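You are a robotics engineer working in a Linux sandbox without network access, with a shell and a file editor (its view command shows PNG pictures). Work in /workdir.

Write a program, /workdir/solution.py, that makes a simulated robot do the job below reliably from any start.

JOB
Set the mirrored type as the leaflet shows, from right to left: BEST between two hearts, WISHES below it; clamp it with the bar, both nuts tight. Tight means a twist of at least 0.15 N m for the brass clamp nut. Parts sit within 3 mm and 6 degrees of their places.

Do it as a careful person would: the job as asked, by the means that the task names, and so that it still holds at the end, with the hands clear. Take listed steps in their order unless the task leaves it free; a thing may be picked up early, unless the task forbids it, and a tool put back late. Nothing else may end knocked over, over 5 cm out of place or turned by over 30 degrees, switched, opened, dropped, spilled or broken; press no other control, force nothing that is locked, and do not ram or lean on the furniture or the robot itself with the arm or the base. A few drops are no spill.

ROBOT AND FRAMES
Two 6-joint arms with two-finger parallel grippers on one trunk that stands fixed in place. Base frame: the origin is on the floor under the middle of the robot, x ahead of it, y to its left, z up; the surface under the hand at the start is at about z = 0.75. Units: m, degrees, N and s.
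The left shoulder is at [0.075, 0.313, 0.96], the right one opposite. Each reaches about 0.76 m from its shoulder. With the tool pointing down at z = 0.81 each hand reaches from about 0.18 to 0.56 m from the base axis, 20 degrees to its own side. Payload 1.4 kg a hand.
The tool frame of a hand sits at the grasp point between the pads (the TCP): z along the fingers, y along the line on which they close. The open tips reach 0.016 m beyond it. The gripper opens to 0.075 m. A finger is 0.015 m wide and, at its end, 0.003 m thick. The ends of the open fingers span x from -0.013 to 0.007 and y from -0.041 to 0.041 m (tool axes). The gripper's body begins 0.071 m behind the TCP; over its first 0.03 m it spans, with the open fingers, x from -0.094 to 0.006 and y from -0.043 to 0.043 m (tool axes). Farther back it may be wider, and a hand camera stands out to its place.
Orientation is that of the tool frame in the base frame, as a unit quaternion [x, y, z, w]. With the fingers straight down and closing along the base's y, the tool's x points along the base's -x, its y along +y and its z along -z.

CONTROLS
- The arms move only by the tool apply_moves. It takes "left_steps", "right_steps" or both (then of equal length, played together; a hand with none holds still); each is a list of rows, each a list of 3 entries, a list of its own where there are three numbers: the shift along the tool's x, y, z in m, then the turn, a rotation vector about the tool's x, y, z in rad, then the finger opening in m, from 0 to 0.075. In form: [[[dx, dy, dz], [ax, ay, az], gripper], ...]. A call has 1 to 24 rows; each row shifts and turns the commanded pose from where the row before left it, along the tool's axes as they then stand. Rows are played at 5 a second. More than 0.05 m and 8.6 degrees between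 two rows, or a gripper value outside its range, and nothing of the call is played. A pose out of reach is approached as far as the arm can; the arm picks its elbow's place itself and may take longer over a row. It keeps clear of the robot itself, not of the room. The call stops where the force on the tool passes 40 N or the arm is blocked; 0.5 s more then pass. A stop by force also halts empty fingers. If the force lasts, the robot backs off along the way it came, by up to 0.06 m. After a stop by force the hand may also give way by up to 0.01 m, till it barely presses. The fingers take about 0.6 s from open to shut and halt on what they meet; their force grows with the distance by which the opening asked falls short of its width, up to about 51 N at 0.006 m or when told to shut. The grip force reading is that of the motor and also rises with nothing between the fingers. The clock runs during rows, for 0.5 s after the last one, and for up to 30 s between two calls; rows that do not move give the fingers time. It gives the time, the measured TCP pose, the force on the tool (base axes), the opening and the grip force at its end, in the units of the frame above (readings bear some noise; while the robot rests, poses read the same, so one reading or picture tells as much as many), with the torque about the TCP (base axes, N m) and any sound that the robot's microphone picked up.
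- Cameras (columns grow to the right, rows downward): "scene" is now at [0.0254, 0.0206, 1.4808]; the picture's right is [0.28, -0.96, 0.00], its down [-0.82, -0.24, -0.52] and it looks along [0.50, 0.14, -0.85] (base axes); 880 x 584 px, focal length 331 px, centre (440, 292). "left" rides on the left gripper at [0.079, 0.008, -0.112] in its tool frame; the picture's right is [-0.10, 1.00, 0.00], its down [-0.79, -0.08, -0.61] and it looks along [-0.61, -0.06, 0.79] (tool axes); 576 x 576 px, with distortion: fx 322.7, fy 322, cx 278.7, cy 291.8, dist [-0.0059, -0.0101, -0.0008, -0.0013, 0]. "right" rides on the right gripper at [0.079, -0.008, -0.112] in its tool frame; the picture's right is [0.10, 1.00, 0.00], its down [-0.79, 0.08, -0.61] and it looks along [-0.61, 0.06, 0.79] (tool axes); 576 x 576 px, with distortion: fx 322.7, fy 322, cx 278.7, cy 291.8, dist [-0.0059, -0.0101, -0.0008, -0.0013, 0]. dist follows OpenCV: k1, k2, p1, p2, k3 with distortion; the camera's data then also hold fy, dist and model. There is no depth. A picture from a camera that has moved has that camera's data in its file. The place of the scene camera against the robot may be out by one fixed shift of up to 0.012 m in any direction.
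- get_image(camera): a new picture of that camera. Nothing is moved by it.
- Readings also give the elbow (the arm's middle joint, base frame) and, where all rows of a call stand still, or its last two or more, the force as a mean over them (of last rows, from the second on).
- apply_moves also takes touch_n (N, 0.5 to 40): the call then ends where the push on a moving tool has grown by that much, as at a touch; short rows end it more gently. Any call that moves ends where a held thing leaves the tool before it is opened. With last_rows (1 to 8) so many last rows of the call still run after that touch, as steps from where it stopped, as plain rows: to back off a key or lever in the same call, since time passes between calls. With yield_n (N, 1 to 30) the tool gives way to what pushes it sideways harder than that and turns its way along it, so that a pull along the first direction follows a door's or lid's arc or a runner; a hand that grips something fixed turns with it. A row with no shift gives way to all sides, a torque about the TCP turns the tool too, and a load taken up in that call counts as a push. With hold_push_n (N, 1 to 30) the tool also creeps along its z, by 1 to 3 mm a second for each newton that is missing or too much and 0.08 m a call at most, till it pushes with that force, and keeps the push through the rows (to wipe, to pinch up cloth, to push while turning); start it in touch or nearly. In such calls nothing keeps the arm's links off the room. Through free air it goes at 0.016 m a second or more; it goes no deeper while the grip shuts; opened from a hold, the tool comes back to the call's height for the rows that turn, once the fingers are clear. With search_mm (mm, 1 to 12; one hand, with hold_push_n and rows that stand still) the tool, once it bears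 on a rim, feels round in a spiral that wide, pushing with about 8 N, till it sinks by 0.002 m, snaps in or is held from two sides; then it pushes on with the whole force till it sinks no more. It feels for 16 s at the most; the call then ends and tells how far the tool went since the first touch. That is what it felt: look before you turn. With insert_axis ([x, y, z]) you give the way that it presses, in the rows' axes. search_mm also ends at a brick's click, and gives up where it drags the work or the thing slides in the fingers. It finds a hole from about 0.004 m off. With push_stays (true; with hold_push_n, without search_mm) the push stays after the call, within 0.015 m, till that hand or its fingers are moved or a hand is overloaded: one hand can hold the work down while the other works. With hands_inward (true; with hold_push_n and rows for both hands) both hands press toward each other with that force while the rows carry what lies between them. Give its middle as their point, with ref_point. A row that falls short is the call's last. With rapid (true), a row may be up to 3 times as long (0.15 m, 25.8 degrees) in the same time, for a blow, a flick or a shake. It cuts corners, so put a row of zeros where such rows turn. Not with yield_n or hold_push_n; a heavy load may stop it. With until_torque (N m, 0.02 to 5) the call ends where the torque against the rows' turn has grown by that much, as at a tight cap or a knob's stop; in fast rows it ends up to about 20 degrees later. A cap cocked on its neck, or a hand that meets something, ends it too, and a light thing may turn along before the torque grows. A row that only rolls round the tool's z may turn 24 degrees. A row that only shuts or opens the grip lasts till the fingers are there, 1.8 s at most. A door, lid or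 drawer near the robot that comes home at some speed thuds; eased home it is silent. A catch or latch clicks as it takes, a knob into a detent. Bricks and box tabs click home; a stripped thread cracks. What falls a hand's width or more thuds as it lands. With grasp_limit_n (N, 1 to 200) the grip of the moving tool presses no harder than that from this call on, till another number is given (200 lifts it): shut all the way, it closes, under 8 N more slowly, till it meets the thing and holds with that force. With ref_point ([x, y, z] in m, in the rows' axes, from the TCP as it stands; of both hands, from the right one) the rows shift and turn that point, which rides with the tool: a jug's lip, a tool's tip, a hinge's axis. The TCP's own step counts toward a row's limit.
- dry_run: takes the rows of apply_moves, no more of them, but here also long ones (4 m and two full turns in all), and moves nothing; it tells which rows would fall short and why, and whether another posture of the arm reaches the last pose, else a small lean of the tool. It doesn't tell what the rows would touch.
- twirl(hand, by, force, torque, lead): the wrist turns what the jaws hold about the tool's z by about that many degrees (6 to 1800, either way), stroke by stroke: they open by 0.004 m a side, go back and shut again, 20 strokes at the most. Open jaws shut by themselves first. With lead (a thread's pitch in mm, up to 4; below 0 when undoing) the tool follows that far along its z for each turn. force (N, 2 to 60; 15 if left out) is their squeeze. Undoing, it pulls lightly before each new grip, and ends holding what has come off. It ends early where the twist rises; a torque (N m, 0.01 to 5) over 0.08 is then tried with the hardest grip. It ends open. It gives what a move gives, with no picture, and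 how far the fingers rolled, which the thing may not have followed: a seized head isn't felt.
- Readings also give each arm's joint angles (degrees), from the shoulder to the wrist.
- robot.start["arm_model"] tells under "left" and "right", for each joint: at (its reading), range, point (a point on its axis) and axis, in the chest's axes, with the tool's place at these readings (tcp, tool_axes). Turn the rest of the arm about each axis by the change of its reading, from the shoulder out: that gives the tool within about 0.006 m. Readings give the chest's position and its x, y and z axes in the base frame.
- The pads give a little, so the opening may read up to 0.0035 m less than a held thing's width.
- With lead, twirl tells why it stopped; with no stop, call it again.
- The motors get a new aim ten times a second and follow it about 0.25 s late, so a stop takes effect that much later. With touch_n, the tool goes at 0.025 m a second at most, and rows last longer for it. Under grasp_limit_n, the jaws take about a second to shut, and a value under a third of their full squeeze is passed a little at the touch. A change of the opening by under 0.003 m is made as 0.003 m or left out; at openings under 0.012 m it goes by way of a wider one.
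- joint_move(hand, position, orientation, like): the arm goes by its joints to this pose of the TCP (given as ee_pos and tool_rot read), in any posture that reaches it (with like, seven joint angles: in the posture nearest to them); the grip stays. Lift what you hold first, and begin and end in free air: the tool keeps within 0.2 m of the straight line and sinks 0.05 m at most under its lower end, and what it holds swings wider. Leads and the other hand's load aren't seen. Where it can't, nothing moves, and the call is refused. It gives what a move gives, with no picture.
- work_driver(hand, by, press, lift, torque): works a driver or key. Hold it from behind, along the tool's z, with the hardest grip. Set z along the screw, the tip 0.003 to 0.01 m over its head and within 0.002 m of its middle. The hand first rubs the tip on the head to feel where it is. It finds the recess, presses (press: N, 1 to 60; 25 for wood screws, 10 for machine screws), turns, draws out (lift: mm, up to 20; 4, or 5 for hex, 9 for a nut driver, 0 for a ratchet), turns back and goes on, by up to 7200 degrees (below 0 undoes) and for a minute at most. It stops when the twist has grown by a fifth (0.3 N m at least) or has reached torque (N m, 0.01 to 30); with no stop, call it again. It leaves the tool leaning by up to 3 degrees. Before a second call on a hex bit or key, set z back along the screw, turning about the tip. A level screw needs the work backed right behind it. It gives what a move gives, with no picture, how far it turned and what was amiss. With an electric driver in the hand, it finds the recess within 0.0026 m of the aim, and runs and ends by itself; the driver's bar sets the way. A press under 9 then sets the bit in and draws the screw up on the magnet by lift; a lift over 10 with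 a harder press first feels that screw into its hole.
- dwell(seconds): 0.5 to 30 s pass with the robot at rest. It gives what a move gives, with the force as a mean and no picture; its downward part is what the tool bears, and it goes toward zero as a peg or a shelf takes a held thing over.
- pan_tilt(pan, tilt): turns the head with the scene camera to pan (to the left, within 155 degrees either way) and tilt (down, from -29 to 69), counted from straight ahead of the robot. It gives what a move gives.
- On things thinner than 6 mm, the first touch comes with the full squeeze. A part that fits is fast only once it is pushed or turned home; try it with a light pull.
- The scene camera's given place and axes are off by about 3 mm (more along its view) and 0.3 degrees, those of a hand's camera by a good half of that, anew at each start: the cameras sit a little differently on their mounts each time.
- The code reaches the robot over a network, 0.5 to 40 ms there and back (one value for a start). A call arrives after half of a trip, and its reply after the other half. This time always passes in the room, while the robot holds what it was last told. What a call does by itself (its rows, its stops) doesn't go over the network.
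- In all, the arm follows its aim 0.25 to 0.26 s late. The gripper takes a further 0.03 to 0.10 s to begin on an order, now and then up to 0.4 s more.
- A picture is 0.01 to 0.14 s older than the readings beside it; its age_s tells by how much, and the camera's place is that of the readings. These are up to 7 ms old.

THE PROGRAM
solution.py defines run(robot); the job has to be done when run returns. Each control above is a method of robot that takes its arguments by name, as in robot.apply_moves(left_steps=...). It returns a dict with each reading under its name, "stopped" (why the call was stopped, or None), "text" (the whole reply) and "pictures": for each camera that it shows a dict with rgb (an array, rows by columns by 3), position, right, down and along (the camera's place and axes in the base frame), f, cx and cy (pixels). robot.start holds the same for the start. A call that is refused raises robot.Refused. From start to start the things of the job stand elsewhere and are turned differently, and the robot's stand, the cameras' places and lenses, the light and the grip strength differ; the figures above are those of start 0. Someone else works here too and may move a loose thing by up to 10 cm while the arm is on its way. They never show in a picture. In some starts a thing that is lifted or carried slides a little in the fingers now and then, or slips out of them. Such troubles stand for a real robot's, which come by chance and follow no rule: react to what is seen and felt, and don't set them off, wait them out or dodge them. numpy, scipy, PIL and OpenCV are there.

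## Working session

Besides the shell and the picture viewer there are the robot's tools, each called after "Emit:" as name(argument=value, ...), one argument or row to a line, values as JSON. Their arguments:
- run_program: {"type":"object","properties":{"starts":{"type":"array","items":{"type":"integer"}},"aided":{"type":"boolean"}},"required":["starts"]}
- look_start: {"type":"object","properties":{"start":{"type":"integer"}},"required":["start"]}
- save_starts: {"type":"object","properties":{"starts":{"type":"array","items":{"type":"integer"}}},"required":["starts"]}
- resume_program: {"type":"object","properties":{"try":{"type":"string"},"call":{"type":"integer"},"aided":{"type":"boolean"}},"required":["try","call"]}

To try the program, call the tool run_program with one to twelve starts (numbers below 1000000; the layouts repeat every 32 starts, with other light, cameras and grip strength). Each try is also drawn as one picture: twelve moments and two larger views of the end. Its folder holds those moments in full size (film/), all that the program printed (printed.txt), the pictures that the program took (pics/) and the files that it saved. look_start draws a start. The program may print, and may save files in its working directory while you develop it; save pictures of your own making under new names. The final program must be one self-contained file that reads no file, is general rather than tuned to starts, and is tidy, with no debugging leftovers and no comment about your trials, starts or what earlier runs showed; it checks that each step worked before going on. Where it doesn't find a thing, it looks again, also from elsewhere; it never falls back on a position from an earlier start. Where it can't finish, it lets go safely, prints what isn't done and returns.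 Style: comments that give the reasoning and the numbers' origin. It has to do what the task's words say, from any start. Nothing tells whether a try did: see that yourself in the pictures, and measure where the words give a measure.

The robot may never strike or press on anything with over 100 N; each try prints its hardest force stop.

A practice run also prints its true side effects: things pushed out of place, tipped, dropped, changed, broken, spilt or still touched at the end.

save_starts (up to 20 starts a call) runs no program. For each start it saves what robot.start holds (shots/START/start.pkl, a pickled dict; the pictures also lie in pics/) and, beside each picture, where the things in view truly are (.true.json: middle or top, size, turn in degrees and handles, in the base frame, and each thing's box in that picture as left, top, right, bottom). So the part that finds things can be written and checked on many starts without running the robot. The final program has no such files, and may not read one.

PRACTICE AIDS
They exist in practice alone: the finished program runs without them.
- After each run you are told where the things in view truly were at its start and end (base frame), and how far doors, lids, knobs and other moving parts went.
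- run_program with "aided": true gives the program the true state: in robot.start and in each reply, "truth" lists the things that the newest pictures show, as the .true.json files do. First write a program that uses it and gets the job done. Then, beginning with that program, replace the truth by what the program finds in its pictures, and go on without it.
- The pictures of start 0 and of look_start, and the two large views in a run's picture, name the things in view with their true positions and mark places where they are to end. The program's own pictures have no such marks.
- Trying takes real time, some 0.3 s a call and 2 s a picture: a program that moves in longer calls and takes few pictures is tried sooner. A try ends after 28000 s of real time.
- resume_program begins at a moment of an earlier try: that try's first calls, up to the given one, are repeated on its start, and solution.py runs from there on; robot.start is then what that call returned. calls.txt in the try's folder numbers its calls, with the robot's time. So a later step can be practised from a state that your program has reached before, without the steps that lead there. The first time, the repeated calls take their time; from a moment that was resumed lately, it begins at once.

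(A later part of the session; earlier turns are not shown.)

```bash
cd /workdir; cat src/g_hand.py src/h_setup.py src/i_survey.py
```

```text
# ---------------------------------------------------------------- one arm with its hand and camera

OPEN = 0.075
ROW_SHIFT, ROW_TURN = 0.045, 8.0      # a little under what a row may hold
CALL_ROWS = 24
TRAVEL_MARGIN = 0.012                 # a moving arm lags and cuts corners by about a centimetre
FIRST_JOINT_LAG = np.radians(0.12)    # how far it stops short, from its readings
JOINT_SPRINGS = np.array([80, 80, 80, 10, 10, 10.0])      # N m a radian: force readings over the joints' lag
# dry_run refuses poses in which the hand's outermost points come nearer to the chest than this.
CHEST_FRONT, CHEST_HALF = 0.14, 0.40
BULK = np.array([(104, 0, -128), (92, 0, -105), (-94, 45, -55), (-94, -45, -55), (-44, 45, -130), (-44, -45, -130),
                 (-80, 0, -195), (-8, 0, -195)]) * MM


def nudge(x):
    return pose(rotation(x[3:6]), x[:3])


def hide_hand(view, gap, levels=((17, 0, -12), (-12, -22, -36, -62))):
    view.free[385:] = 0      # the gripper's body
    for side, part in itertools.product((-1, 1), levels):
        view.hide(apply(view.tool, finger_points(gap, side, part)), 4)


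class Hand:
    """Takes and gives true poses. The readings differ from these by the joints' offsets and a
    shift of the arm's base, which are fitted to pictures of the chase."""

    # Expected sizes: offsets of the six joints, the base's shift and turn, the camera's on its mount.
    ERROR_SIGMA = np.concatenate([np.radians([0.8, 0.8, 0.8, 4, 4, 4]), loose(15, 0.7), loose(1.2, 0.2)])

    def __init__(self, robot, name):
        self.robot, self.name = robot, name
        self.side = 1.0 if name == "left" else -1.0
        self.reply = robot.start
        self.command = read_pose(robot.start, name)
        self.blank = View(robot.start["pictures"][name])      # for its lens and what the hand hides
        self.blank.tool = self.command
        hide_hand(self.blank, OPEN)
        self.mount = inv(self.command) @ self.blank.given
        self.errors = np.zeros(18)
        self.samples = []
        self.gap = OPEN
        self.margin = 0.05
        self.bias = np.zeros(6)       # shift and turn of the command that bring the tool to its aim
        self.part = self.grip = None  # what the hand holds, and the tool's pose in that part's frame
        self.width = 0.0              # of that part between the fingers
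        self.parking, self.parked = pose(tool_down(-20 * self.side), [0.27, 0.44 * self.side, 0.93]), False

    # ---- true poses and readings

    def base(self, errors):
        origin = pose(pos=ARM_BASE[self.name])
        return origin @ nudge(errors[6:12]) @ inv(origin)

    def true_pose(self, q, errors=None):
        errors = self.errors if errors is None else errors
        return self.base(errors) @ forward(self.name, q + errors[:6])

    def joints(self, T):
        """The readings that put the tool at true poses (..., 4, 4), and the room to the arm's limits."""
        q, room = inverse(self.name, inv(self.base(self.errors)) @ T)
        q = q - self.errors[:6]
        return q, np.minimum(room, np.degrees(np.minimum(q - JOINT_LOW, JOINT_HIGH - q).min(-1)))

    def room(self, T):
        """Also to the robot's own body, for which 3 mm count as a degree."""
        points = BULK @ np.swapaxes(T[..., :3, :3], -1, -2) + T[..., None, :3, 3]
        ahead = np.maximum(points[..., 0] - CHEST_FRONT, np.abs(points[..., 1]) - CHEST_HALF).min(-1)
        return np.minimum(self.joints(T)[1], ahead / (3 * MM))

    @property
    def q(self):
        return inverse(self.name, read_pose(self.reply, self.name))[0]

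    @property
    def pose(self):
        return self.true_pose(self.q)

    @property
    def aim(self):
        """The true pose that is commanded."""
        return self.true_pose(inverse(self.name, self.command)[0])

    @property
    def camera_in_tool(self):
        return self.mount @ nudge(self.errors[12:])

    @property
    def opening(self):
        return self.reply[self.name + "_finger_gap"]

    @property
    def holding(self):
        return self.part is not None and abs(self.opening - self.width) < 5 * MM

    def look(self):
        view = View(self.robot.get_image(camera=self.name)["pictures"][self.name])
        view.q = inverse(self.name, view.given @ inv(self.mount))[0]
        view.tool = self.true_pose(view.q)
        view.camera = view.tool @ self.camera_in_tool
        hide_hand(view, self.opening)
        return view

    def learn(self, view, seen, chase):
        """Refits the errors, given that the chase showed at the pose seen in this view."""
        self.samples.append((view.q, inv(view.camera) @ seen))

        def misses(errors):
            mount, out = self.mount @ nudge(errors[12:]), []
            for q, local in self.samples:
                off = inv(chase) @ self.true_pose(q, errors) @ mount @ local
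                # The joints' play leaves about 1 mm and 0.25 degrees that no fixed error explains.
                out.append(np.concatenate([off[:3, 3] / MM, cv2.Rodrigues(off[:3, :3])[0].ravel() / np.radians(0.25)]))
            return np.array(out)

        for _ in range(3):
            miss = misses(self.errors)
            jacobian = np.stack([(misses(self.errors + 1e-5 * d) - miss).ravel() / 1e-5 for d in np.eye(18)], 1)
            weight = np.repeat(1 / (1 + (miss ** 2).mean(1) / 4), 6) if len(miss) > 3 else np.ones(miss.size)
            self.errors = self.errors - np.linalg.solve(
                (jacobian.T * weight) @ jacobian + np.diag(self.ERROR_SIGMA ** -2),
                (jacobian.T * weight) @ miss.ravel() + self.errors / self.ERROR_SIGMA ** 2)

    # ---- moving

    def line(self, start, end, shift=ROW_SHIFT, turn=ROW_TURN):
        """The joints' readings along a straight way, one set a row."""
        count = int(max(1, np.ceil(distance(start, end) / shift), np.ceil(angle(start, end) / turn)))
        return list(self.joints(np.array([between(start, end, (k + 1) / count) for k in range(count)]))[0])

    def swing(self, a, b):
        """Rows in which each joint turns evenly from readings a to b, which never leaves the reach."""
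        poses = [forward(self.name, a + (b - a) * k / 8) for k in range(9)]
        steps = list(zip(poses, poses[1:]))
        count = max(8 * max(max(distance(*s) / ROW_SHIFT, angle(*s) / ROW_TURN) for s in steps),
                    np.degrees(np.abs(b - a)[:4]).max() / ROW_TURN)
        count = int(np.ceil(count - 1e-3))
        return [a + (b - a) * (k + 1) / count for k in range(count)]

    def play(self, path, gap=None):
        """Plays joint readings as rows; a plain number among them is a row that only sets the opening.
        A stop is a failure."""
        self.gap, self.parked = self.gap if gap is None else gap, False
        steps, last = [], self.command
        for item in path if len(path) else [self.gap]:
            if np.isscalar(item):
                self.gap = item
                steps.append((None, item))
                continue
            T = forward(self.name, item)
            count = int(max(1, np.ceil(distance(last, T) / 0.049), np.ceil(angle(last, T) / 8.4)))
            steps += [(between(last, T, (k + 1) / count), self.gap) for k in range(count)]
            last = T
        for first in range(0, len(steps), CALL_ROWS):
            rows, command = [], self.command
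            for T, opening in steps[first:first + CALL_ROWS]:
                # Rows are rounded here, so that the command that is kept is the one that is played.
                step = np.eye(4) if T is None else inv(command) @ T
                shift, turn = step[:3, 3].round(4), rotvec(step[:3, :3]).round(3)
                rows.append([shift.tolist(), turn.tolist(), float(opening)])
                command = command @ pose(rotation(turn), shift)
            self.reply = self.robot.apply_moves(**{self.name + "_steps": rows})
            self.command = command
            if self.reply["stopped"] or "out of reach" in self.reply["text"]:
                why = self.reply["stopped"] or "a pose was out of its reach"
                dbg('   STOP', why, self.reply[self.name + '_ft_torque'])
                self.resync()
                # A part that has just been let go may still be reported as leaving the fingers.
                if "left the tool" in why and self.part is None and self.gap > 0:
                    ahead = [q for q in path if not np.isscalar(q)]
                    return self.play(ahead[np.argmin([np.abs(q - self.q).max() for q in ahead]):] if ahead else [])
                raise Failure(f"the {self.name} hand was stopped: {why}")

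    def resync(self):
        """After a stop of either arm the robot's command isn't known; this sets it to where the tool is."""
        self.command = read_pose(self.reply, self.name)
        try:
            self.reply = self.robot.joint_move(hand=self.name, position=list(self.reply[self.name + "_ee_pos"]),
                                               orientation=list(self.reply[self.name + "_tool_rot"]),
                                               like=list(self.reply[self.name + "_joint angles"]))
        except self.robot.Refused:
            pass

    def go(self, T, gap=None, shift=ROW_SHIFT):
        self.play(self.line(self.aim, T, shift), gap)

    def biased(self, T):
        return pose(rotation(self.bias[3:]) @ T[:3, :3], T[:3, 3] + self.bias[:3])

    def steer(self, T, gap=None, shift=0.01, by_way_of=()):
        """Goes to T in free air and learns the bias of the command. Weight and friction leave the
        tool up to a centimetre off, by much the same in steps of one direction."""
        stops = [self.aim] + [self.biased(stop) for stop in (*by_way_of, T)]
        path = [q for a, b in zip(stops, stops[1:]) for q in self.line(a, b, shift)]
        if by_way_of:
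            path.insert(0, gap)
        else:      # the first joint hardly moves on the way down, so it is led by its friction's angle
            path[-1][0] += FIRST_JOINT_LAG * np.tanh((self.joints(T)[0][0] - self.q[0]) / np.radians(0.1))
        self.play(path, gap)
        now = self.pose
        self.bias = self.bias + 0.7 * np.concatenate([T[:3, 3] - now[:3, 3], rotvec(T[:3, :3] @ now[:3, :3].T)])

    def bearing(self, T, point, force):
        """The command with which the tool stays at T while it presses with this force at this point."""
        q = self.joints(self.biased(T))[0]
        frames = joint_frames(self.name, q + self.errors[:6])
        torques = [(frame[:3, :3] @ axis) @ np.cross(point - frame[:3, 3], force) for frame, axis in zip(frames, JOINT_AXES)]
        return q + torques / JOINT_SPRINGS

    def raised(self, T, by, ahead):
        """Higher up and farther ahead, but drawn in toward the shoulder as far as the reach asks for."""
        inward = unit((ARM_BASE[self.name] - T[:3, 3]) * [1, 1, 0])
        ahead = np.clip(ahead - T[0, 3], 0, 0.1)
        options = np.array([shifted(T, by * (EZ + pull * inward) + ahead * EX) for pull in (0.0, 0.2, 0.5, 1.0)])
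        return options[np.argmax(np.minimum(self.room(options), 8))]

    def route(self, T, world, gap):
        """The lowest way to T that keeps the margin, or else the one that comes nearest to it."""
        start, best = self.aim, (-np.inf, None)
        carried = None if self.part is None else apply(inv(self.grip), self.part.hull)
        low = min(start[2, 3], T[2, 3])
        for rise, ahead in itertools.product((0.0, 0.025, 0.05, 0.08, 0.12), (0.0, 0.36)):
            ends = [self.raised(end, max(0.0, rise - 0.7 * (end[2, 3] - low)), ahead) for end in (start, T)]
            stops = self.joints(np.array([start] + ends + [T]))[0]
            fine = np.concatenate([np.linspace(a, b, 2 + int(np.degrees(np.abs(b - a) * [3, 3, 3, 2, 2, 1]).max() / 5))
                                   for a, b in zip(stops, stops[1:])])
            tools = np.array([self.true_pose(q) for q in fine])
            spare = world.clearance(tools, gap, carried=carried, limit=self.margin + 0.01)
            # Near its ends the way can't have more room than the ends themselves.
            steps = [np.linalg.norm(tools[:, :3, 3] - end[:3, 3], axis=1) for end in (start, T)]
            wanted = np.minimum(self.margin, np.minimum(spare[0] + 0.2 * steps[0], spare[-1] + 0.2 * steps[1]) - 2 * MM)
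            room = self.room(np.concatenate([tools, ends]))
            merit = min(0.0, (spare - wanted).min(), (room.min() - min(4, room[0] - 0.5, self.room(T) - 0.5)) * MM)
            if merit > best[0]:
                best = merit, [q for a, b in zip(stops, stops[1:]) for q in self.swing(a, b)]
            if best[0] == 0:
                break
        if best[0] < -0.6 * self.margin:
            raise Failure(f"there is no free way for the {self.name} hand")
        return best[1]

    def travel(self, T, world, gap=None):
        wide = self.opening if self.part is not None else max(self.gap, self.gap if gap is None else gap)
        self.bias = np.zeros(6)
        self.play(self.route(T, world, wide), gap)

    def park(self, world):
        if not self.parked:
            self.travel(self.parking, world)
            self.parked = True

    def viewpoint(self, target, R, away, lead=25.0):
        """The tool pose at which the camera sees the target from that far, lead degrees off the
        fingers' line; about 25 puts it in the free part of the picture, above the fingertips."""
        sight = R @ np.array([-np.sin(np.radians(lead)), 0.0, np.cos(np.radians(lead))])
        return pose(R, target - away * sight - R @ self.mount[:3, 3])
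# ---------------------------------------------------------------- finding the chase, calibrating

HEAD_AIMS = ((0, 58), (15, 50), (-15, 50))      # pan and tilt


def levelled(T, z):
    return pose(about(EZ, heading(T[:3, 0])), [T[0, 3], T[1, 3], z])


def find_chase(robot):
    """With the head's camera. Its error of about a centimetre only shifts the frame of all that
    follows, as the arms are then calibrated against the chase."""
    for pan, tilt in HEAD_AIMS:
        robot.pan_tilt(pan=pan, tilt=tilt)
        view = View(robot.get_image(camera="scene")["pictures"]["scene"])
        guesses = [pose(about(EZ, yaw), [x, y, CHASE_Z]) for x in np.arange(0.35, 0.66, 0.05)
                   for y in np.arange(-0.2, 0.21, 0.1) for yaw in range(-16, 17, 4)]
        fits = []
        for T in search_picture(view, guesses, 30):
            T[:3, 3] = view.on_plane(view.project(T[:3, 3]), CHASE_Z)
            fits.append(fit_pose([view], chase_edges(), levelled(T, CHASE_Z), loose((20, 20, 5), (0.3, 0.3, 5)), (3, 2, 2)))
        T, share, _ = max(fits, key=lambda f: f[1])
        if share > 0.55:
            return levelled(T, CHASE_Z)
    raise Failure("the chase was not found")


def calibrate(hand, world, looks=8):
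    """Looks at the chase from postures that differ as much as they can in every joint."""
    chase = world.chase
    options = np.array([hand.viewpoint(apply(chase, [0, along * hand.side, 0]), tool_down(*turns), away, lead)
                        for turns in itertools.product(range(-150, 151, 30), (-10, 5, 20, 35), (-25, 0, 25))
                        for away, lead, along in ((0.18, 25, 0.03), (0.23, 22, 0.0), (0.23, 32, 0.04), (0.28, 30, 0.0))])
    options = options[hand.room(options) > 8]
    spare = world.clearance(options, OPEN, limit=0.08)
    q = hand.joints(options)[0]
    q = q / q.std(0)
    novelty = 100.0 - np.linalg.norm(q - q.mean(0), axis=1)
    for _ in range(looks + 5):
        # Until the first pictures are in, the fingers may be 3 cm from where they are thought to be.
        hand.margin = 0.05 if len(hand.samples) < 2 else 0.025
        best = np.argmax(np.where(spare > hand.margin, novelty, -1))
        novelty = np.minimum(novelty, np.linalg.norm(q - q[best], axis=1))
        hand.travel(options[best], world)
        view = hand.look()
        # Before the first fit the camera may point 6 degrees off, which is 35 pixels.
        guesses = [chase @ pose(about(EZ, turn), [0, 0, dz]) for turn in (-6, -3, 0, 3, 6) for dz in (-0.015, 0, 0.015)]
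        fits = [fit_pose([view], chase_edges(), T, loose(30, 10), (8, 6, 4, 3, 2, 2))
                for T in search_picture(view, guesses, 70)]
        seen, share, count = max(fits, key=lambda f: f[1])
        if share > 0.7 and count > 150:
            hand.learn(view, seen, chase)
        if len(hand.samples) == looks:
            break
    if len(hand.samples) < 5:
        raise Failure(f"the {hand.name} camera didn't see the chase often enough")
    hand.margin = TRAVEL_MARGIN
# ---------------------------------------------------------------- looking over the desk

def desk_grid(chase, xs, ys, step=0.03):
    """Points at a block's half height over this stretch of the chase's frame."""
    return apply(chase, [[x, y, 0.0] for x in np.arange(xs[0], xs[1] + 1e-6, step) for y in np.arange(ys[0], ys[1] + 1e-6, step)])


def look_over(hand, world, spots, times=3, most=12):
    """Takes pictures till each spot has shown so many times, each time from another side."""
    targets = spots[np.unique(np.floor(spots[:, :2] / 0.06), axis=0, return_index=True)[1]]
    turns = [tool_down(*t) for t in itertools.product(range(-150, 151, 30), (-15, 0, 15, 30), (-20, 0, 20))]
    options = np.array([hand.viewpoint(np.zeros(3), R, away, 17) for R in turns for away in (0.22, 0.27)])
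    options = np.concatenate([options + pose(np.zeros((3, 3)), target) * [[1], [1], [1], [0]] for target in targets])
    options = options[hand.room(options) > 8]
    options = options[np.random.default_rng(len(world.parts)).permutation(len(options))[:1200]]
    options = options[world.clearance(options, hand.gap, limit=0.04) > 0.025]
    if not len(options):
        return []
    cameras = options @ hand.camera_in_tool
    sights = spots - cameras[:, None, :3, 3]
    ranges = np.linalg.norm(sights, axis=2)
    free = cv2.erode(hand.blank.free, np.ones((41, 41), np.uint8), borderValue=0)
    px = np.clip(np.rint(hand.blank.pixels(sights @ cameras[:, :3, :3])).astype(int), 0, len(free) - 1)
    sights /= ranges[..., None]
    # Beyond 0.35 m a letter's stroke is under 4 pixels wide; in a flat view things hide each other.
    worth = free[px[..., 1], px[..., 0]] * (ranges < 0.35) * (sights[..., 2] < -0.6) * np.minimum(1, 0.28 / ranges)
    need, chosen = np.full(len(spots), float(times)), []
    while len(chosen) < most:
        gain = worth @ np.where(need > 0.3, need, 0) ** 1.5
        best = gain.argmax()
        if gain[best] < 0.5 + 0.04 * len(spots):
            break
        chosen.append(options[best])
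        need -= worth[best]
        worth = worth * np.where(worth[best] > 0, np.minimum(1, np.linalg.norm(sights - sights[best], axis=2) / 0.35), 1)
    views = []
    while chosen:
        nearest = np.abs(hand.joints(np.array(chosen))[0] - hand.q).max(1).argmin()
        hand.travel(chosen.pop(nearest), world)
        views.append(hand.look())
    return views
```

```bash
cd /workdir; cat src/j_find.py src/k_plan.py
```

```text
# ---------------------------------------------------------------- finding parts in pictures

REACH_PX = 4.0      # an edge this far from the model's no longer counts
BORDER = 80


def trace(view):
    """Gives the view its sharp edges, and for 8 directions a map of the nearness (0 to 255) of one."""
    if view.nearness is not None:
        return
    weighted = view.channels[..., :2] * np.float32([1.0, 0.85])
    gx, gy = (cv2.Sobel(weighted, cv2.CV_32F, *d, scale=0.125) for d in ((1, 0), (0, 1)))
    size = np.hypot(gx, gy)
    # A shadow's slope stays when it is blurred; a real edge's falls to half.
    sharp = size - np.hypot(cv2.GaussianBlur(gx, (0, 0), 2.0), cv2.GaussianBlur(gy, (0, 0), 2.0))
    warm = sharp[..., 1] > sharp[..., 0]
    gx, gy, sharp = (np.where(warm, a[..., 1], a[..., 0]) for a in (gx, gy, sharp))
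    grain = np.median(np.abs(sharp[view.free > 0])) * np.maximum(1.0, 90 / view.smooth[..., 1])
    view.edges = (cv2.Canny((gx * 4000).astype(np.int16), (gy * 4000).astype(np.int16), 60, 120, L2gradient=True) > 0) \
        & (sharp > 0.004 + 2.0 * grain) & (view.free > 0)
    direction = np.arctan2(gy, gx) / (np.pi / 8)
    maps = []
    for k in range(8):
        far = cv2.distanceTransform((~(view.edges & (np.abs((direction - k + 4) % 8 - 4) < 1.1))).astype(np.uint8), cv2.DIST_L2, 3)
        maps.append(np.where(view.free > 0, 255 * np.maximum(0, 1 - far / REACH_PX), UNKNOWN).astype(np.uint8))
    view.nearness = np.pad(maps, ((0, 0), (BORDER, BORDER), (BORDER, BORDER)), constant_values=UNKNOWN)


UNKNOWN = 100      # what a hidden edge counts: more than bare wood, less than a match


def nearness(view, points, tangents, shifts):
    """The nearness of a like edge for each point and each shift in whole pixels."""
    px = view.project(points)
    along = view.project(points + 0.2 * MM * tangents) - px
    bins = np.rint(np.arctan2(along[:, 1], along[:, 0]) / (np.pi / 8) + 4).astype(int) % 8
    _, h, w = view.nearness.shape
    x, y = np.clip(np.rint(px).astype(int) + BORDER, 0, [w - 1, h - 1]).T
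    return view.nearness.take(((bins * h + y) * w + x)[:, None] + (shifts[:, 1] * w + shifts[:, 0]), mode="clip")


def square(reach, step):
    line = np.arange(-int(reach / step + 1e-6), int(reach / step + 1e-6) + 1) * step
    return np.stack(np.meshgrid(line, line), -1).reshape(-1, 2)


def sweep(views, kind, poses, moves):
    """How well the kind's outline fits in each of the poses, shifted by each of the moves."""
    total, count, middle = np.zeros((len(poses), len(moves))), np.zeros(len(poses)), poses[:, :3, 3].mean(0)
    for view in views:
        eyes = np.einsum("nij,ni->nj", poses[:, :3, :3], view.camera[:3, 3] - poses[:, :3, 3])
        which, edge = np.nonzero(kind.visible(kind.coarse, eyes[:, None]))
        points, tangents = (np.einsum("nij,nj->ni", poses[which, :3, :3], kind.coarse[edge, k:k + 3]) for k in (0, 3))
        shifts = np.rint(view.project(middle + moves) - view.project(middle)).astype(int)
        values = nearness(view, points + poses[which, :3, 3], tangents, shifts)
        total += np.add.reduceat(values, np.searchsorted(which, np.arange(len(poses))), dtype=np.uint16)
        count += np.bincount(which, minlength=len(poses))
    return total / count[:, None] / 255


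FACE_STEP = 0.5 * MM
FACE_LINE = (np.arange(52) - 25.5) * FACE_STEP
FACE = np.stack(np.broadcast_arrays(FACE_LINE[:, None], FACE_LINE[None, :], 14.6 * MM), -1)


def letter_template(outlines):
    sheet = np.full((42 * 8, 38 * 8), 255, np.uint8)      # 21 by 19 mm of the face, drawn 8 times as fine
    cv2.fillPoly(sheet, [np.rint(o[:, 1::-1] / FACE_STEP * 8 + [151.5, 167.5]).astype(np.int32) for o in outlines], 0)
    return cv2.GaussianBlur(cv2.resize(sheet, (38, 42), interpolation=cv2.INTER_AREA).astype(np.float32), (0, 0), 1.1)


TEMPLATES = {name: letter_template(outlines) for name, outlines in OUTLINES.items()}


def read_letter(T, views):
    """The glyph, its match (1 is perfect), the pose with the glyph the right way up, and the weight of
    the evidence; the weight is 0 where no view shows the face."""
    names, matches, weight = list(TEMPLATES), np.zeros((2, len(TEMPLATES))), 0.0
    for view in views:
        sight = apply(inv(T), view.camera[:3, 3]) - EZ * LETTER_TOP * MM
        px = view.project(apply(T, FACE))
        if unit(sight)[2] > 0.3 and view.sees(px[8:-8, 8:-8], 1).mean() > 0.95:
            face = view.sample(view.smooth[..., 1], px)
            trust = (unit(sight)[2] * 0.2 / np.linalg.norm(sight)) ** 2
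            matches += trust * np.array([[cv2.matchTemplate(image, TEMPLATES[name], cv2.TM_CCOEFF_NORMED).max() for name in names]
                                         for image in (face, face[::-1, ::-1].copy())])
            weight += trust
    turned, best = np.unravel_index(matches.argmax(), matches.shape)
    return names[best], matches.max() / max(weight, 1e-6), T @ HALF_TURN if turned else T, weight


def support(part, views):
    """How well the views bear the part out, from 0 to 1: the share of its edges that show, less the
    edges within its outline that it doesn't explain. Each view may be off by 2 pixels."""
    total, count, shifts = 0.0, 0.0, square(2, 1)
    for view in views:
        edges = part.edges(apply(inv(part.pose), view.camera[:3, 3]))
        edges = edges[view.sees(view.project(apply(part.pose, edges[:, :3])))]
        if len(edges) < 25:
            continue
        values = nearness(view, apply(part.pose, edges[:, :3]), edges[:, 3:6] @ part.pose[:3, :3].T, shifts) / 255
        shares = np.clip(2.2 * values - 0.9, 0, 1).mean(0)
        total, count = total + shares.max() * len(edges), count + len(edges)
    return total / (count + 8)


def slid(views, T, reach=12):
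    """A bar's pose, moved lengthwise by up to reach mm to where its ends fit best."""
    along = np.arange(-reach, reach + 0.1, 0.5)
    poses = np.array([T @ pose(pos=y * MM * EY) for y in along])
    return poses[np.argmax(sweep(views, Bar, poses, np.zeros((1, 3)))[:, 0] - 0.0005 * np.abs(along))]


def refine(part, views, sigma=loose(3, 8), radii=(4, 3, 2)):
    """Fits the part's pose, reads a block's letter, and returns the support."""
    prior = part.pose
    part.pose = fit_pose(views, part.edges, part.pose, sigma, radii)[0]
    if isinstance(part, Bar):
        part.pose = fit_pose(views, part.edges, slid(views, part.pose), sigma, (3, 2))[0]
    if isinstance(part, Block):
        glyph, match, T, weight = read_letter(part.pose, views)
        if weight > max(0.1, 1.2 * part.evidence) and match > 0.7:
            part.glyph, part.evidence = glyph, weight
            part.pose = fit_pose(views, part.edges, T, sigma, (3, 2), prior=prior @ inv(part.pose) @ T)[0]
        elif weight > 0.5 and match < 0.7:
            return support(part, views) - 0.15
    return support(part, views)


def settled(part):
    """The part's pose, made to lie exactly in a stance if it is within 6 degrees of it."""
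    T = part.pose.copy()
    for (stance, _), mirror in itertools.product(part.stances, SIGNS):
        level = stance[2] * (mirror if isinstance(part, Nut) else [*mirror[:2], 1])
        if T[2, :3] @ level > np.cos(np.radians(6)):
            T[:3, :3] = T[:3, :3] @ rotation(np.cross(level, T[2, :3]))
    if isinstance(part, Nut):      # it looks the same in any turn about its axis, so x is made level
        x = unit(np.cross(EZ, T[:3, 2]) + 1e-3 * T[:3, 0] * [1, 1, 0])
        T[:3, :3] = np.stack([x, np.cross(T[:3, 2], x), T[:3, 2]], 1)
    return T


def resting(kind, R, spot, floor):
    return pose(R, [spot[0], spot[1], floor - (kind.hull @ R[2]).min()])


def resting_poses(kind, world, spot, reach, step=10):
    """How a part of this kind can lie near the spot: flat, or leaning on the board's edge."""
    x, y, _ = apply(inv(world.chase), spot)
    beyond = {(-1, 0): -0.065 - x, (1, 0): x - 0.125, (0, 1): y - 0.33, (0, -1): -0.33 - y}
    floors = [(z, np.eye(3)) for z in np.unique(world.floor(spot + square(0.7 * reach, 0.7 * reach) @ [EX, EY]))]
    for out, gap in beyond.items():
        if gap == max(beyond.values()) and abs(gap - 0.012) < reach:
            axis = world.chase[:3, :3] @ np.cross(EZ, [*out, 0])
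            floors += [(DESK_Z, about(axis, tilt)) for tilt in ((23,) if kind is Block else (25, 47))]
    poses = []
    for (z, lean), (stance, period) in itertools.product(floors, kind.stances):
        for yaw in range(0, max(period, 1), step):
            R = lean @ about(EZ, yaw) @ stance
            poses.append(resting(kind, R, spot, z))
    return np.array(poses)


def showing(views, spot, most=4):
    """The views that show the spot's surroundings, the most complete and nearest first."""
    around = spot + np.column_stack([square(0.02, 0.01), np.zeros(25)])
    seen = [(view.sees(view.project(around)).mean(), np.linalg.norm(view.camera[:3, 3] - spot), view) for view in views]
    return [view for share, away, view in sorted(seen, key=lambda s: s[1] / (s[0] + 0.01) ** 2) if share > 0.6 and away < 0.42][:most]


def warmth(part, views):
    """The colour that the part shows. Wood and brass are warm; patterns in the carpet or the paper aren't."""
    inner = apply(part.pose, 0.7 * part.hull)
    return np.median([np.percentile(view.sample(view.channels, view.project(inner))[:, 1], 60) for view in views])


def identify(views, world, spot, kinds=(Block, Nut), reach=0.018):
    """The part that fits best near the spot, and its support."""
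    views, best = showing(views, spot), (0.0, None)
    moves = np.column_stack([square(reach, 2 * MM), np.zeros(len(square(reach, 2 * MM)))])
    for kind in kinds if views else ():
        poses = resting_poses(kind, world, spot, reach)
        scores = sweep(views, kind, poses, moves)
        tried = []
        for k in np.argsort(-scores.max(1)):
            T = shifted(poses[k], moves[scores[k].argmax()])
            if scores[k].max() < max(0.42, scores.max() - 0.1) or len(tried) == (6 if kind is Block else 2):
                break
            if all(min(angle(T, other), angle(T @ HALF_TURN, other)) > 13 or distance(T, other) > 6 * MM for other in tried):
                tried.append(T)
                part = kind(T)
                merit = refine(part, views) * (warmth(part, views) > kind.warmth)
                best = max(best, (merit, part), key=lambda b: b[0])
    return best


def clutter(view, world, parts):
    """The length of unexplained edge per area round each pixel, in 1/pixel."""
    trace(view)
    clean = view.without(world.scenery)
    # The chase is grey but for its arrow, so what is warmer in colour there lies on it.
    top = view.without(placed(world.chase, [box((-44, -124, -1), (44, 124, 0))]), 0).free < view.free
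    if top.any():
        warm = top & (view.channels[..., 1] > np.percentile(view.channels[..., 1][top], 10) + 0.4)
        clean.free |= cv2.dilate(warm.astype(np.uint8), np.ones((7, 7), np.uint8)) & view.free
        clean.hide(apply(world.chase, ARROW), 6)
    for part in parts:
        clean.hide(apply(part.pose, part.hull), 5)
    for line in world.lines:
        local = apply(inv(view.camera), line)
        cv2.polylines(clean.free, [np.rint(view.pixels(local[local[:, 2] > 0.03])).astype(np.int32)], False, 0, 9)
    return cv2.GaussianBlur((view.edges * clean.free).astype(np.float32), (0, 0), 11)


def discover(views, world, spots, log=None):
    """Adds to the world the parts that the views show near these spots."""
    cells = np.unique(np.rint((spots[:, None, :2] + square(0.02, 0.004)).reshape(-1, 2) / 0.004), axis=0) * 0.004
    cells = cells @ [EX, EY]
    cells = cells[apply(inv(world.chase), cells)[:, 0] > DESK_FRONT + 0.008]
    cells[:, 2] = np.maximum(world.floor(cells) + 0.009, DESK_Z + 0.018)
    pixels = [view.project(cells) for view in views]
    ranges = np.array([np.linalg.norm(cells - view.camera[:3, 3], axis=1) for view in views])
    seen = np.array([view.sees(px, 10) for view, px in zip(views, pixels)]) & (ranges < 0.42)
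    untried, found, busy = np.ones(len(cells), bool), [], None
    for _ in range(40):
        if busy is None:
            busy = np.array([view.sample(clutter(view, world, world.parts), px) * view.focal[0] for view, px in zip(views, pixels)])
            busy = (np.sqrt(busy / ranges * MM) * seen).sum(0) ** 2 / (seen.sum(0) + 0.2) ** 2
        best = np.argmax(busy * untried)
        if busy[best] * untried[best] < 0.03:
            break
        merit, part = identify(views, world, cells[best])
        apart = part is not None and all(distance(part.pose, other.pose) > 0.016 for other in world.parts)
        if log is not None: log.append((busy[best], cells[best], merit, part, apart))
        if merit > 0.55 and apart:
            part.pose = settled(part)
            part.merit = merit - 0.1 * sum(distance(part.pose, doubt) < 0.012 for doubt in world.doubts)
            world.parts.append(part)
            found.append(part)
            busy = None
        untried &= np.linalg.norm(cells - cells[best], axis=1) > 0.014
    return found
# ---------------------------------------------------------------- choosing grips and stopovers
# A part that lies on its side, points the wrong way or is on the wrong arm's side can't go home in
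# one grip. It is then put down on the free desk in front of the board and taken anew.

HOVER = 0.045          # from here a grip is looked at; it clears a block of 30 mm
GRIP_STEP = 10         # degrees between the grips round one closing line
TIP = 17 * MM          # from the TCP to the fingertips
SLACK = 12 * MM        # how much wider than a part the fingers come down


def upward(tools):
    """The steepest way up that keeps a part between the open fingers."""
    closing = tools[..., :3, 1]
    return unit(EZ - closing * closing[..., 2:])


def lifted(tools, by):
    tools = tools.copy()
    tools[..., :3, 3] += by * upward(tools)
    return tools


def finger_room(tools, gap, boxes):
    """The distance between the fingers' ends, taken closely, and the boxes."""
    fingers = np.concatenate([finger_points(gap, side, range(17, -14, -3)) for side in (-1, 1)])
    return gaps(fingers @ np.swapaxes(tools[..., :3, :3], -1, -2) + tools[..., None, :3, 3], boxes, 0.01).min(-1)


class Grips:
    """All grips on one kind of part: tool poses in its frame by jaw, turn and variant."""

    def __init__(self, kind):
        jaws = [jaw._replace(closing=sign * jaw.closing) for sign in (1, -1) for jaw in kind.jaws]
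        variants = list(itertools.product(enumerate(kind.depths), kind.asides, kind.tips))
        self.usual = len(kind.asides) * len(kind.tips)      # the second depth, square and in the middle
        self.tools = np.zeros((len(jaws), 360 // GRIP_STEP, len(variants), 4, 4))
        self.costs = np.zeros(self.tools.shape[:3])
        self.widths, self.leans = np.array([jaw.width * MM for jaw in jaws]), np.array([jaw.lean for jaw in jaws])
        for j, jaw in enumerate(jaws):
            for k in range(self.tools.shape[1]):
                approach = about(jaw.closing, k * GRIP_STEP) @ (-EZ if jaw.closing[2] == 0 else EX)
                T = pose(np.stack([np.cross(jaw.closing, approach), jaw.closing, approach], 1), jaw.middle * MM)
                self.tools[j, k] = [pose(about(EY, tip)) @ T @ pose(pos=[aside * MM, 0, depth * MM - TIP])
                                    for (_, depth), aside, tip in variants]
            # The fingers must not meet the part anywhere but on those faces, as on a block's foot.
            clear = finger_room(self.tools[j], self.widths[j] + (4 + 0.1 * max(kind.tips)) * MM, kind.shape) > 1.8 * MM
            self.costs[j] = np.where(clear & [abs(aside) <= jaw.aside for _, aside, _ in variants], jaw.cost, np.inf)
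        self.costs += [0.12 * rank ** 1.5 + 0.02 * abs(aside) + 0.03 * abs(tip) for (rank, _), aside, tip in variants]


GRIPS = {kind: Grips(kind) for kind in (Block, Nut, Bar)}


def strain(hand, tools):
    """The cost of reaching these tool poses from above; one more grip would cost 1."""
    cost = np.full(tools.shape[:-2], np.inf)
    steep = tools[..., 2, 2] < -np.cos(np.radians(52))
    room = np.minimum(hand.room(tools[steep]), hand.room(lifted(tools[steep], HOVER)))
    cost[steep] = np.where(room > 6, 0.8 * np.clip((22 - room) / 16, 0, 1) ** 2 + 0.4 * (1 + tools[steep][:, 2, 2]), np.inf)
    return cost


def obliqueness(hand, tools):
    """The sine of the angle between the vertical and the camera's sight to the fingertips. A picture
    tells a held part's range only to 2 mm, and this share of that goes sideways."""
    return np.sqrt(1 - (tools[..., 2, :3] @ unit(hand.mount[:3, 3] - TIP * EZ)) ** 2)


def crowding(world, tools, gap, part):
    """The cost of what stands near these tool poses and the way down to them."""
    spare = np.min([world.clearance(lifted(tools, by), gap, [part], limit=0.012) for by in (0, 0.012, 0.026, HOVER)], 0)
    return np.where(spare > 0, 0.6 * np.clip(1 - spare / (4 * MM), 0, 1) ** 2, np.inf)


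def grip_costs(hands, world, part, T, slack=SLACK, besides=0.0):
    """For the part at pose T, by hand, jaw, turn and variant, on top of the costs besides."""
    grips = GRIPS[type(part)]
    tools = T @ grips.tools
    costs = np.array([strain(hand, tools) for hand in hands]) + grips.costs + besides
    for j, width in enumerate(grips.widths):
        open_to = np.isfinite(costs[:, j]).any(0)
        if open_to.any():
            costs[:, j, open_to] += crowding(world, tools[j, open_to], width + slack, part)
    return costs


def stopovers(world, part, count=10):
    """Poses in which the part could be put down, at the freest spots, and what each costs."""
    spots = desk_grid(world.chase, (-0.18, -0.12), (-0.27, 0.27))
    others = np.array([other.pose[:2, 3] for other in world.parts if other is not part] + [[0, 0]])
    length = [0, 0.2 if isinstance(part, Bar) else 0]
    near = np.linalg.norm(np.maximum(np.abs(spots[:, None, :2] - others) - length, 0), axis=2).min(1)
    crowd = np.where(near > 0.045, np.clip((0.11 - near) / 0.06, 0, 1) ** 2, np.inf)
    order = crowd + np.abs(spots[:, 1] - world.chase[1, 3])
    poses, costs = [], []
    for _ in range(count):
        best = order.argmin()
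        order = order + 0.3 * np.exp(-(np.linalg.norm(spots - spots[best], axis=1) / 0.04) ** 2)
        if isinstance(part, Nut):
            turns = [(about(EX, flip), 0.0) for flip in (0, 180)]
        elif isinstance(part, Bar):
            turns = [(world.chase[:3, :3] @ about(EZ, yaw), 0.0) for yaw in (0, 180)]
        else:
            stances = [(np.eye(3), 0.0)] + [(about(axis, sign * tilt), 0.3) for axis, tilt in ((EX, 90), (EY, 100.4)) for sign in (1, -1)]
            turns = [(about(EZ, yaw) @ stance, cost) for stance, cost in stances for yaw in range(0, 360, 30)]
        poses += [resting(part, R, spots[best], DESK_Z) for R, _ in turns]
        costs += [crowd[best] + cost for _, cost in turns]
    return np.array(poses), np.array(costs)


class Move:
    """One grip. The fingers come down at approach and turn the part square to them, which gives grip.
    The part goes home if stopover is None, else it is let go at release to lie there."""

    def __init__(self, cost, hand, approach, grip, width, stopover=None, release=None):
        self.cost, self.hand, self.approach, self.grip, self.width = cost, hand, approach, grip, width
        self.stopover, self.release = stopover, release


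def plan(hands, world, part, homing, direct=True):
    """The first move of the cheapest sequence; homing gives the cost of going home with each grip.
    A block whose letter isn't known yet has to stand upright on the desk first."""
    grips = GRIPS[type(part)]
    squared = np.repeat(grips.tools[:, :, ::len(part.tips)], len(part.tips), 2)
    unread = isinstance(part, Block) and part.glyph is None
    places, place_costs = stopovers(world, part)
    upright = np.abs(places[:, 2, 2]) > 0.99
    # At a stopover only the reach and the desk are weighed at first, for one variant of each grip.
    tools = places[:, None, None] @ grips.tools[:, :, grips.usual]
    points, keep = gripper_points(0.035)
    above = (tools[..., 2, :3] @ points[::3].T - keep[::3]).min(-1) + tools[..., 2, 3] > DESK_Z - 2 * MM
    there = np.array([np.where(above, strain(hand, tools), np.inf) for hand in hands], np.float32)
    # Letting go with a lean is like holding the part by a neighbouring turn of the same jaw.
    steps = np.arange(-4, 5)
    limits = np.where(upright[:, None], grips.leans, np.minimum(grips.leans, GRIP_STEP))[..., None]
    leaning = np.array([np.roll(there, -step, -1) + place_costs[:, None, None]
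                        + np.where(abs(step) * GRIP_STEP <= limits, 0.5 * (step * GRIP_STEP / (limits + 1)) ** 2, np.inf)
                        for step in steps], np.float32)
    putting, there = leaning.min(0), there + grips.costs.min(-1) + 1
    remaining = np.where(upright | (not unread), (there + homing.min(-1)[:, None]).min((0, 2, 3)), np.inf)
    for _ in range(3):
        onward = (putting + remaining[:, None, None]).min(1)
        remaining = np.minimum(remaining, (there + onward[:, None]).min((0, 2, 3)))

    taking = grip_costs(hands, world, part, part.pose) + 1
    costs = taking + homing + (0 if direct and not unread else np.inf)
    h, j, k, v = np.unravel_index(costs.argmin(), costs.shape)
    best = Move(costs.min(), hands[h], grips.tools[j, k, v], squared[j, k, v], grips.widths[j])
    bounds = taking + onward[..., None]
    for h, j, k, v in zip(*np.unravel_index(np.argsort(bounds, None)[:80], bounds.shape)):
        if bounds[h, j, k, v] >= best.cost - 0.05:
            break
        ahead, grip = leaning[:, h, :, j, k] + remaining, squared[j, k, v]
        s, p = np.unravel_index(np.argsort(ahead, None)[:16], ahead.shape)
        turns = tools[p, j, (k + steps[s]) % tools.shape[2], :3, :3] @ grip[:3, :3].T
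        releases = np.array([resting(part, R, spot, DESK_Z) for R, spot in zip(turns, places[p, :3, 3])])
        costs = taking[h, j, k, v] + ahead[s, p] + crowding(world, releases @ grip, grips.widths[j] + SLACK, part)
        if costs.min() < best.cost:
            best = Move(costs.min(), hands[h], grips.tools[j, k, v], grip, grips.widths[j],
                        places[p[costs.argmin()]], releases[costs.argmin()])
    return best
```

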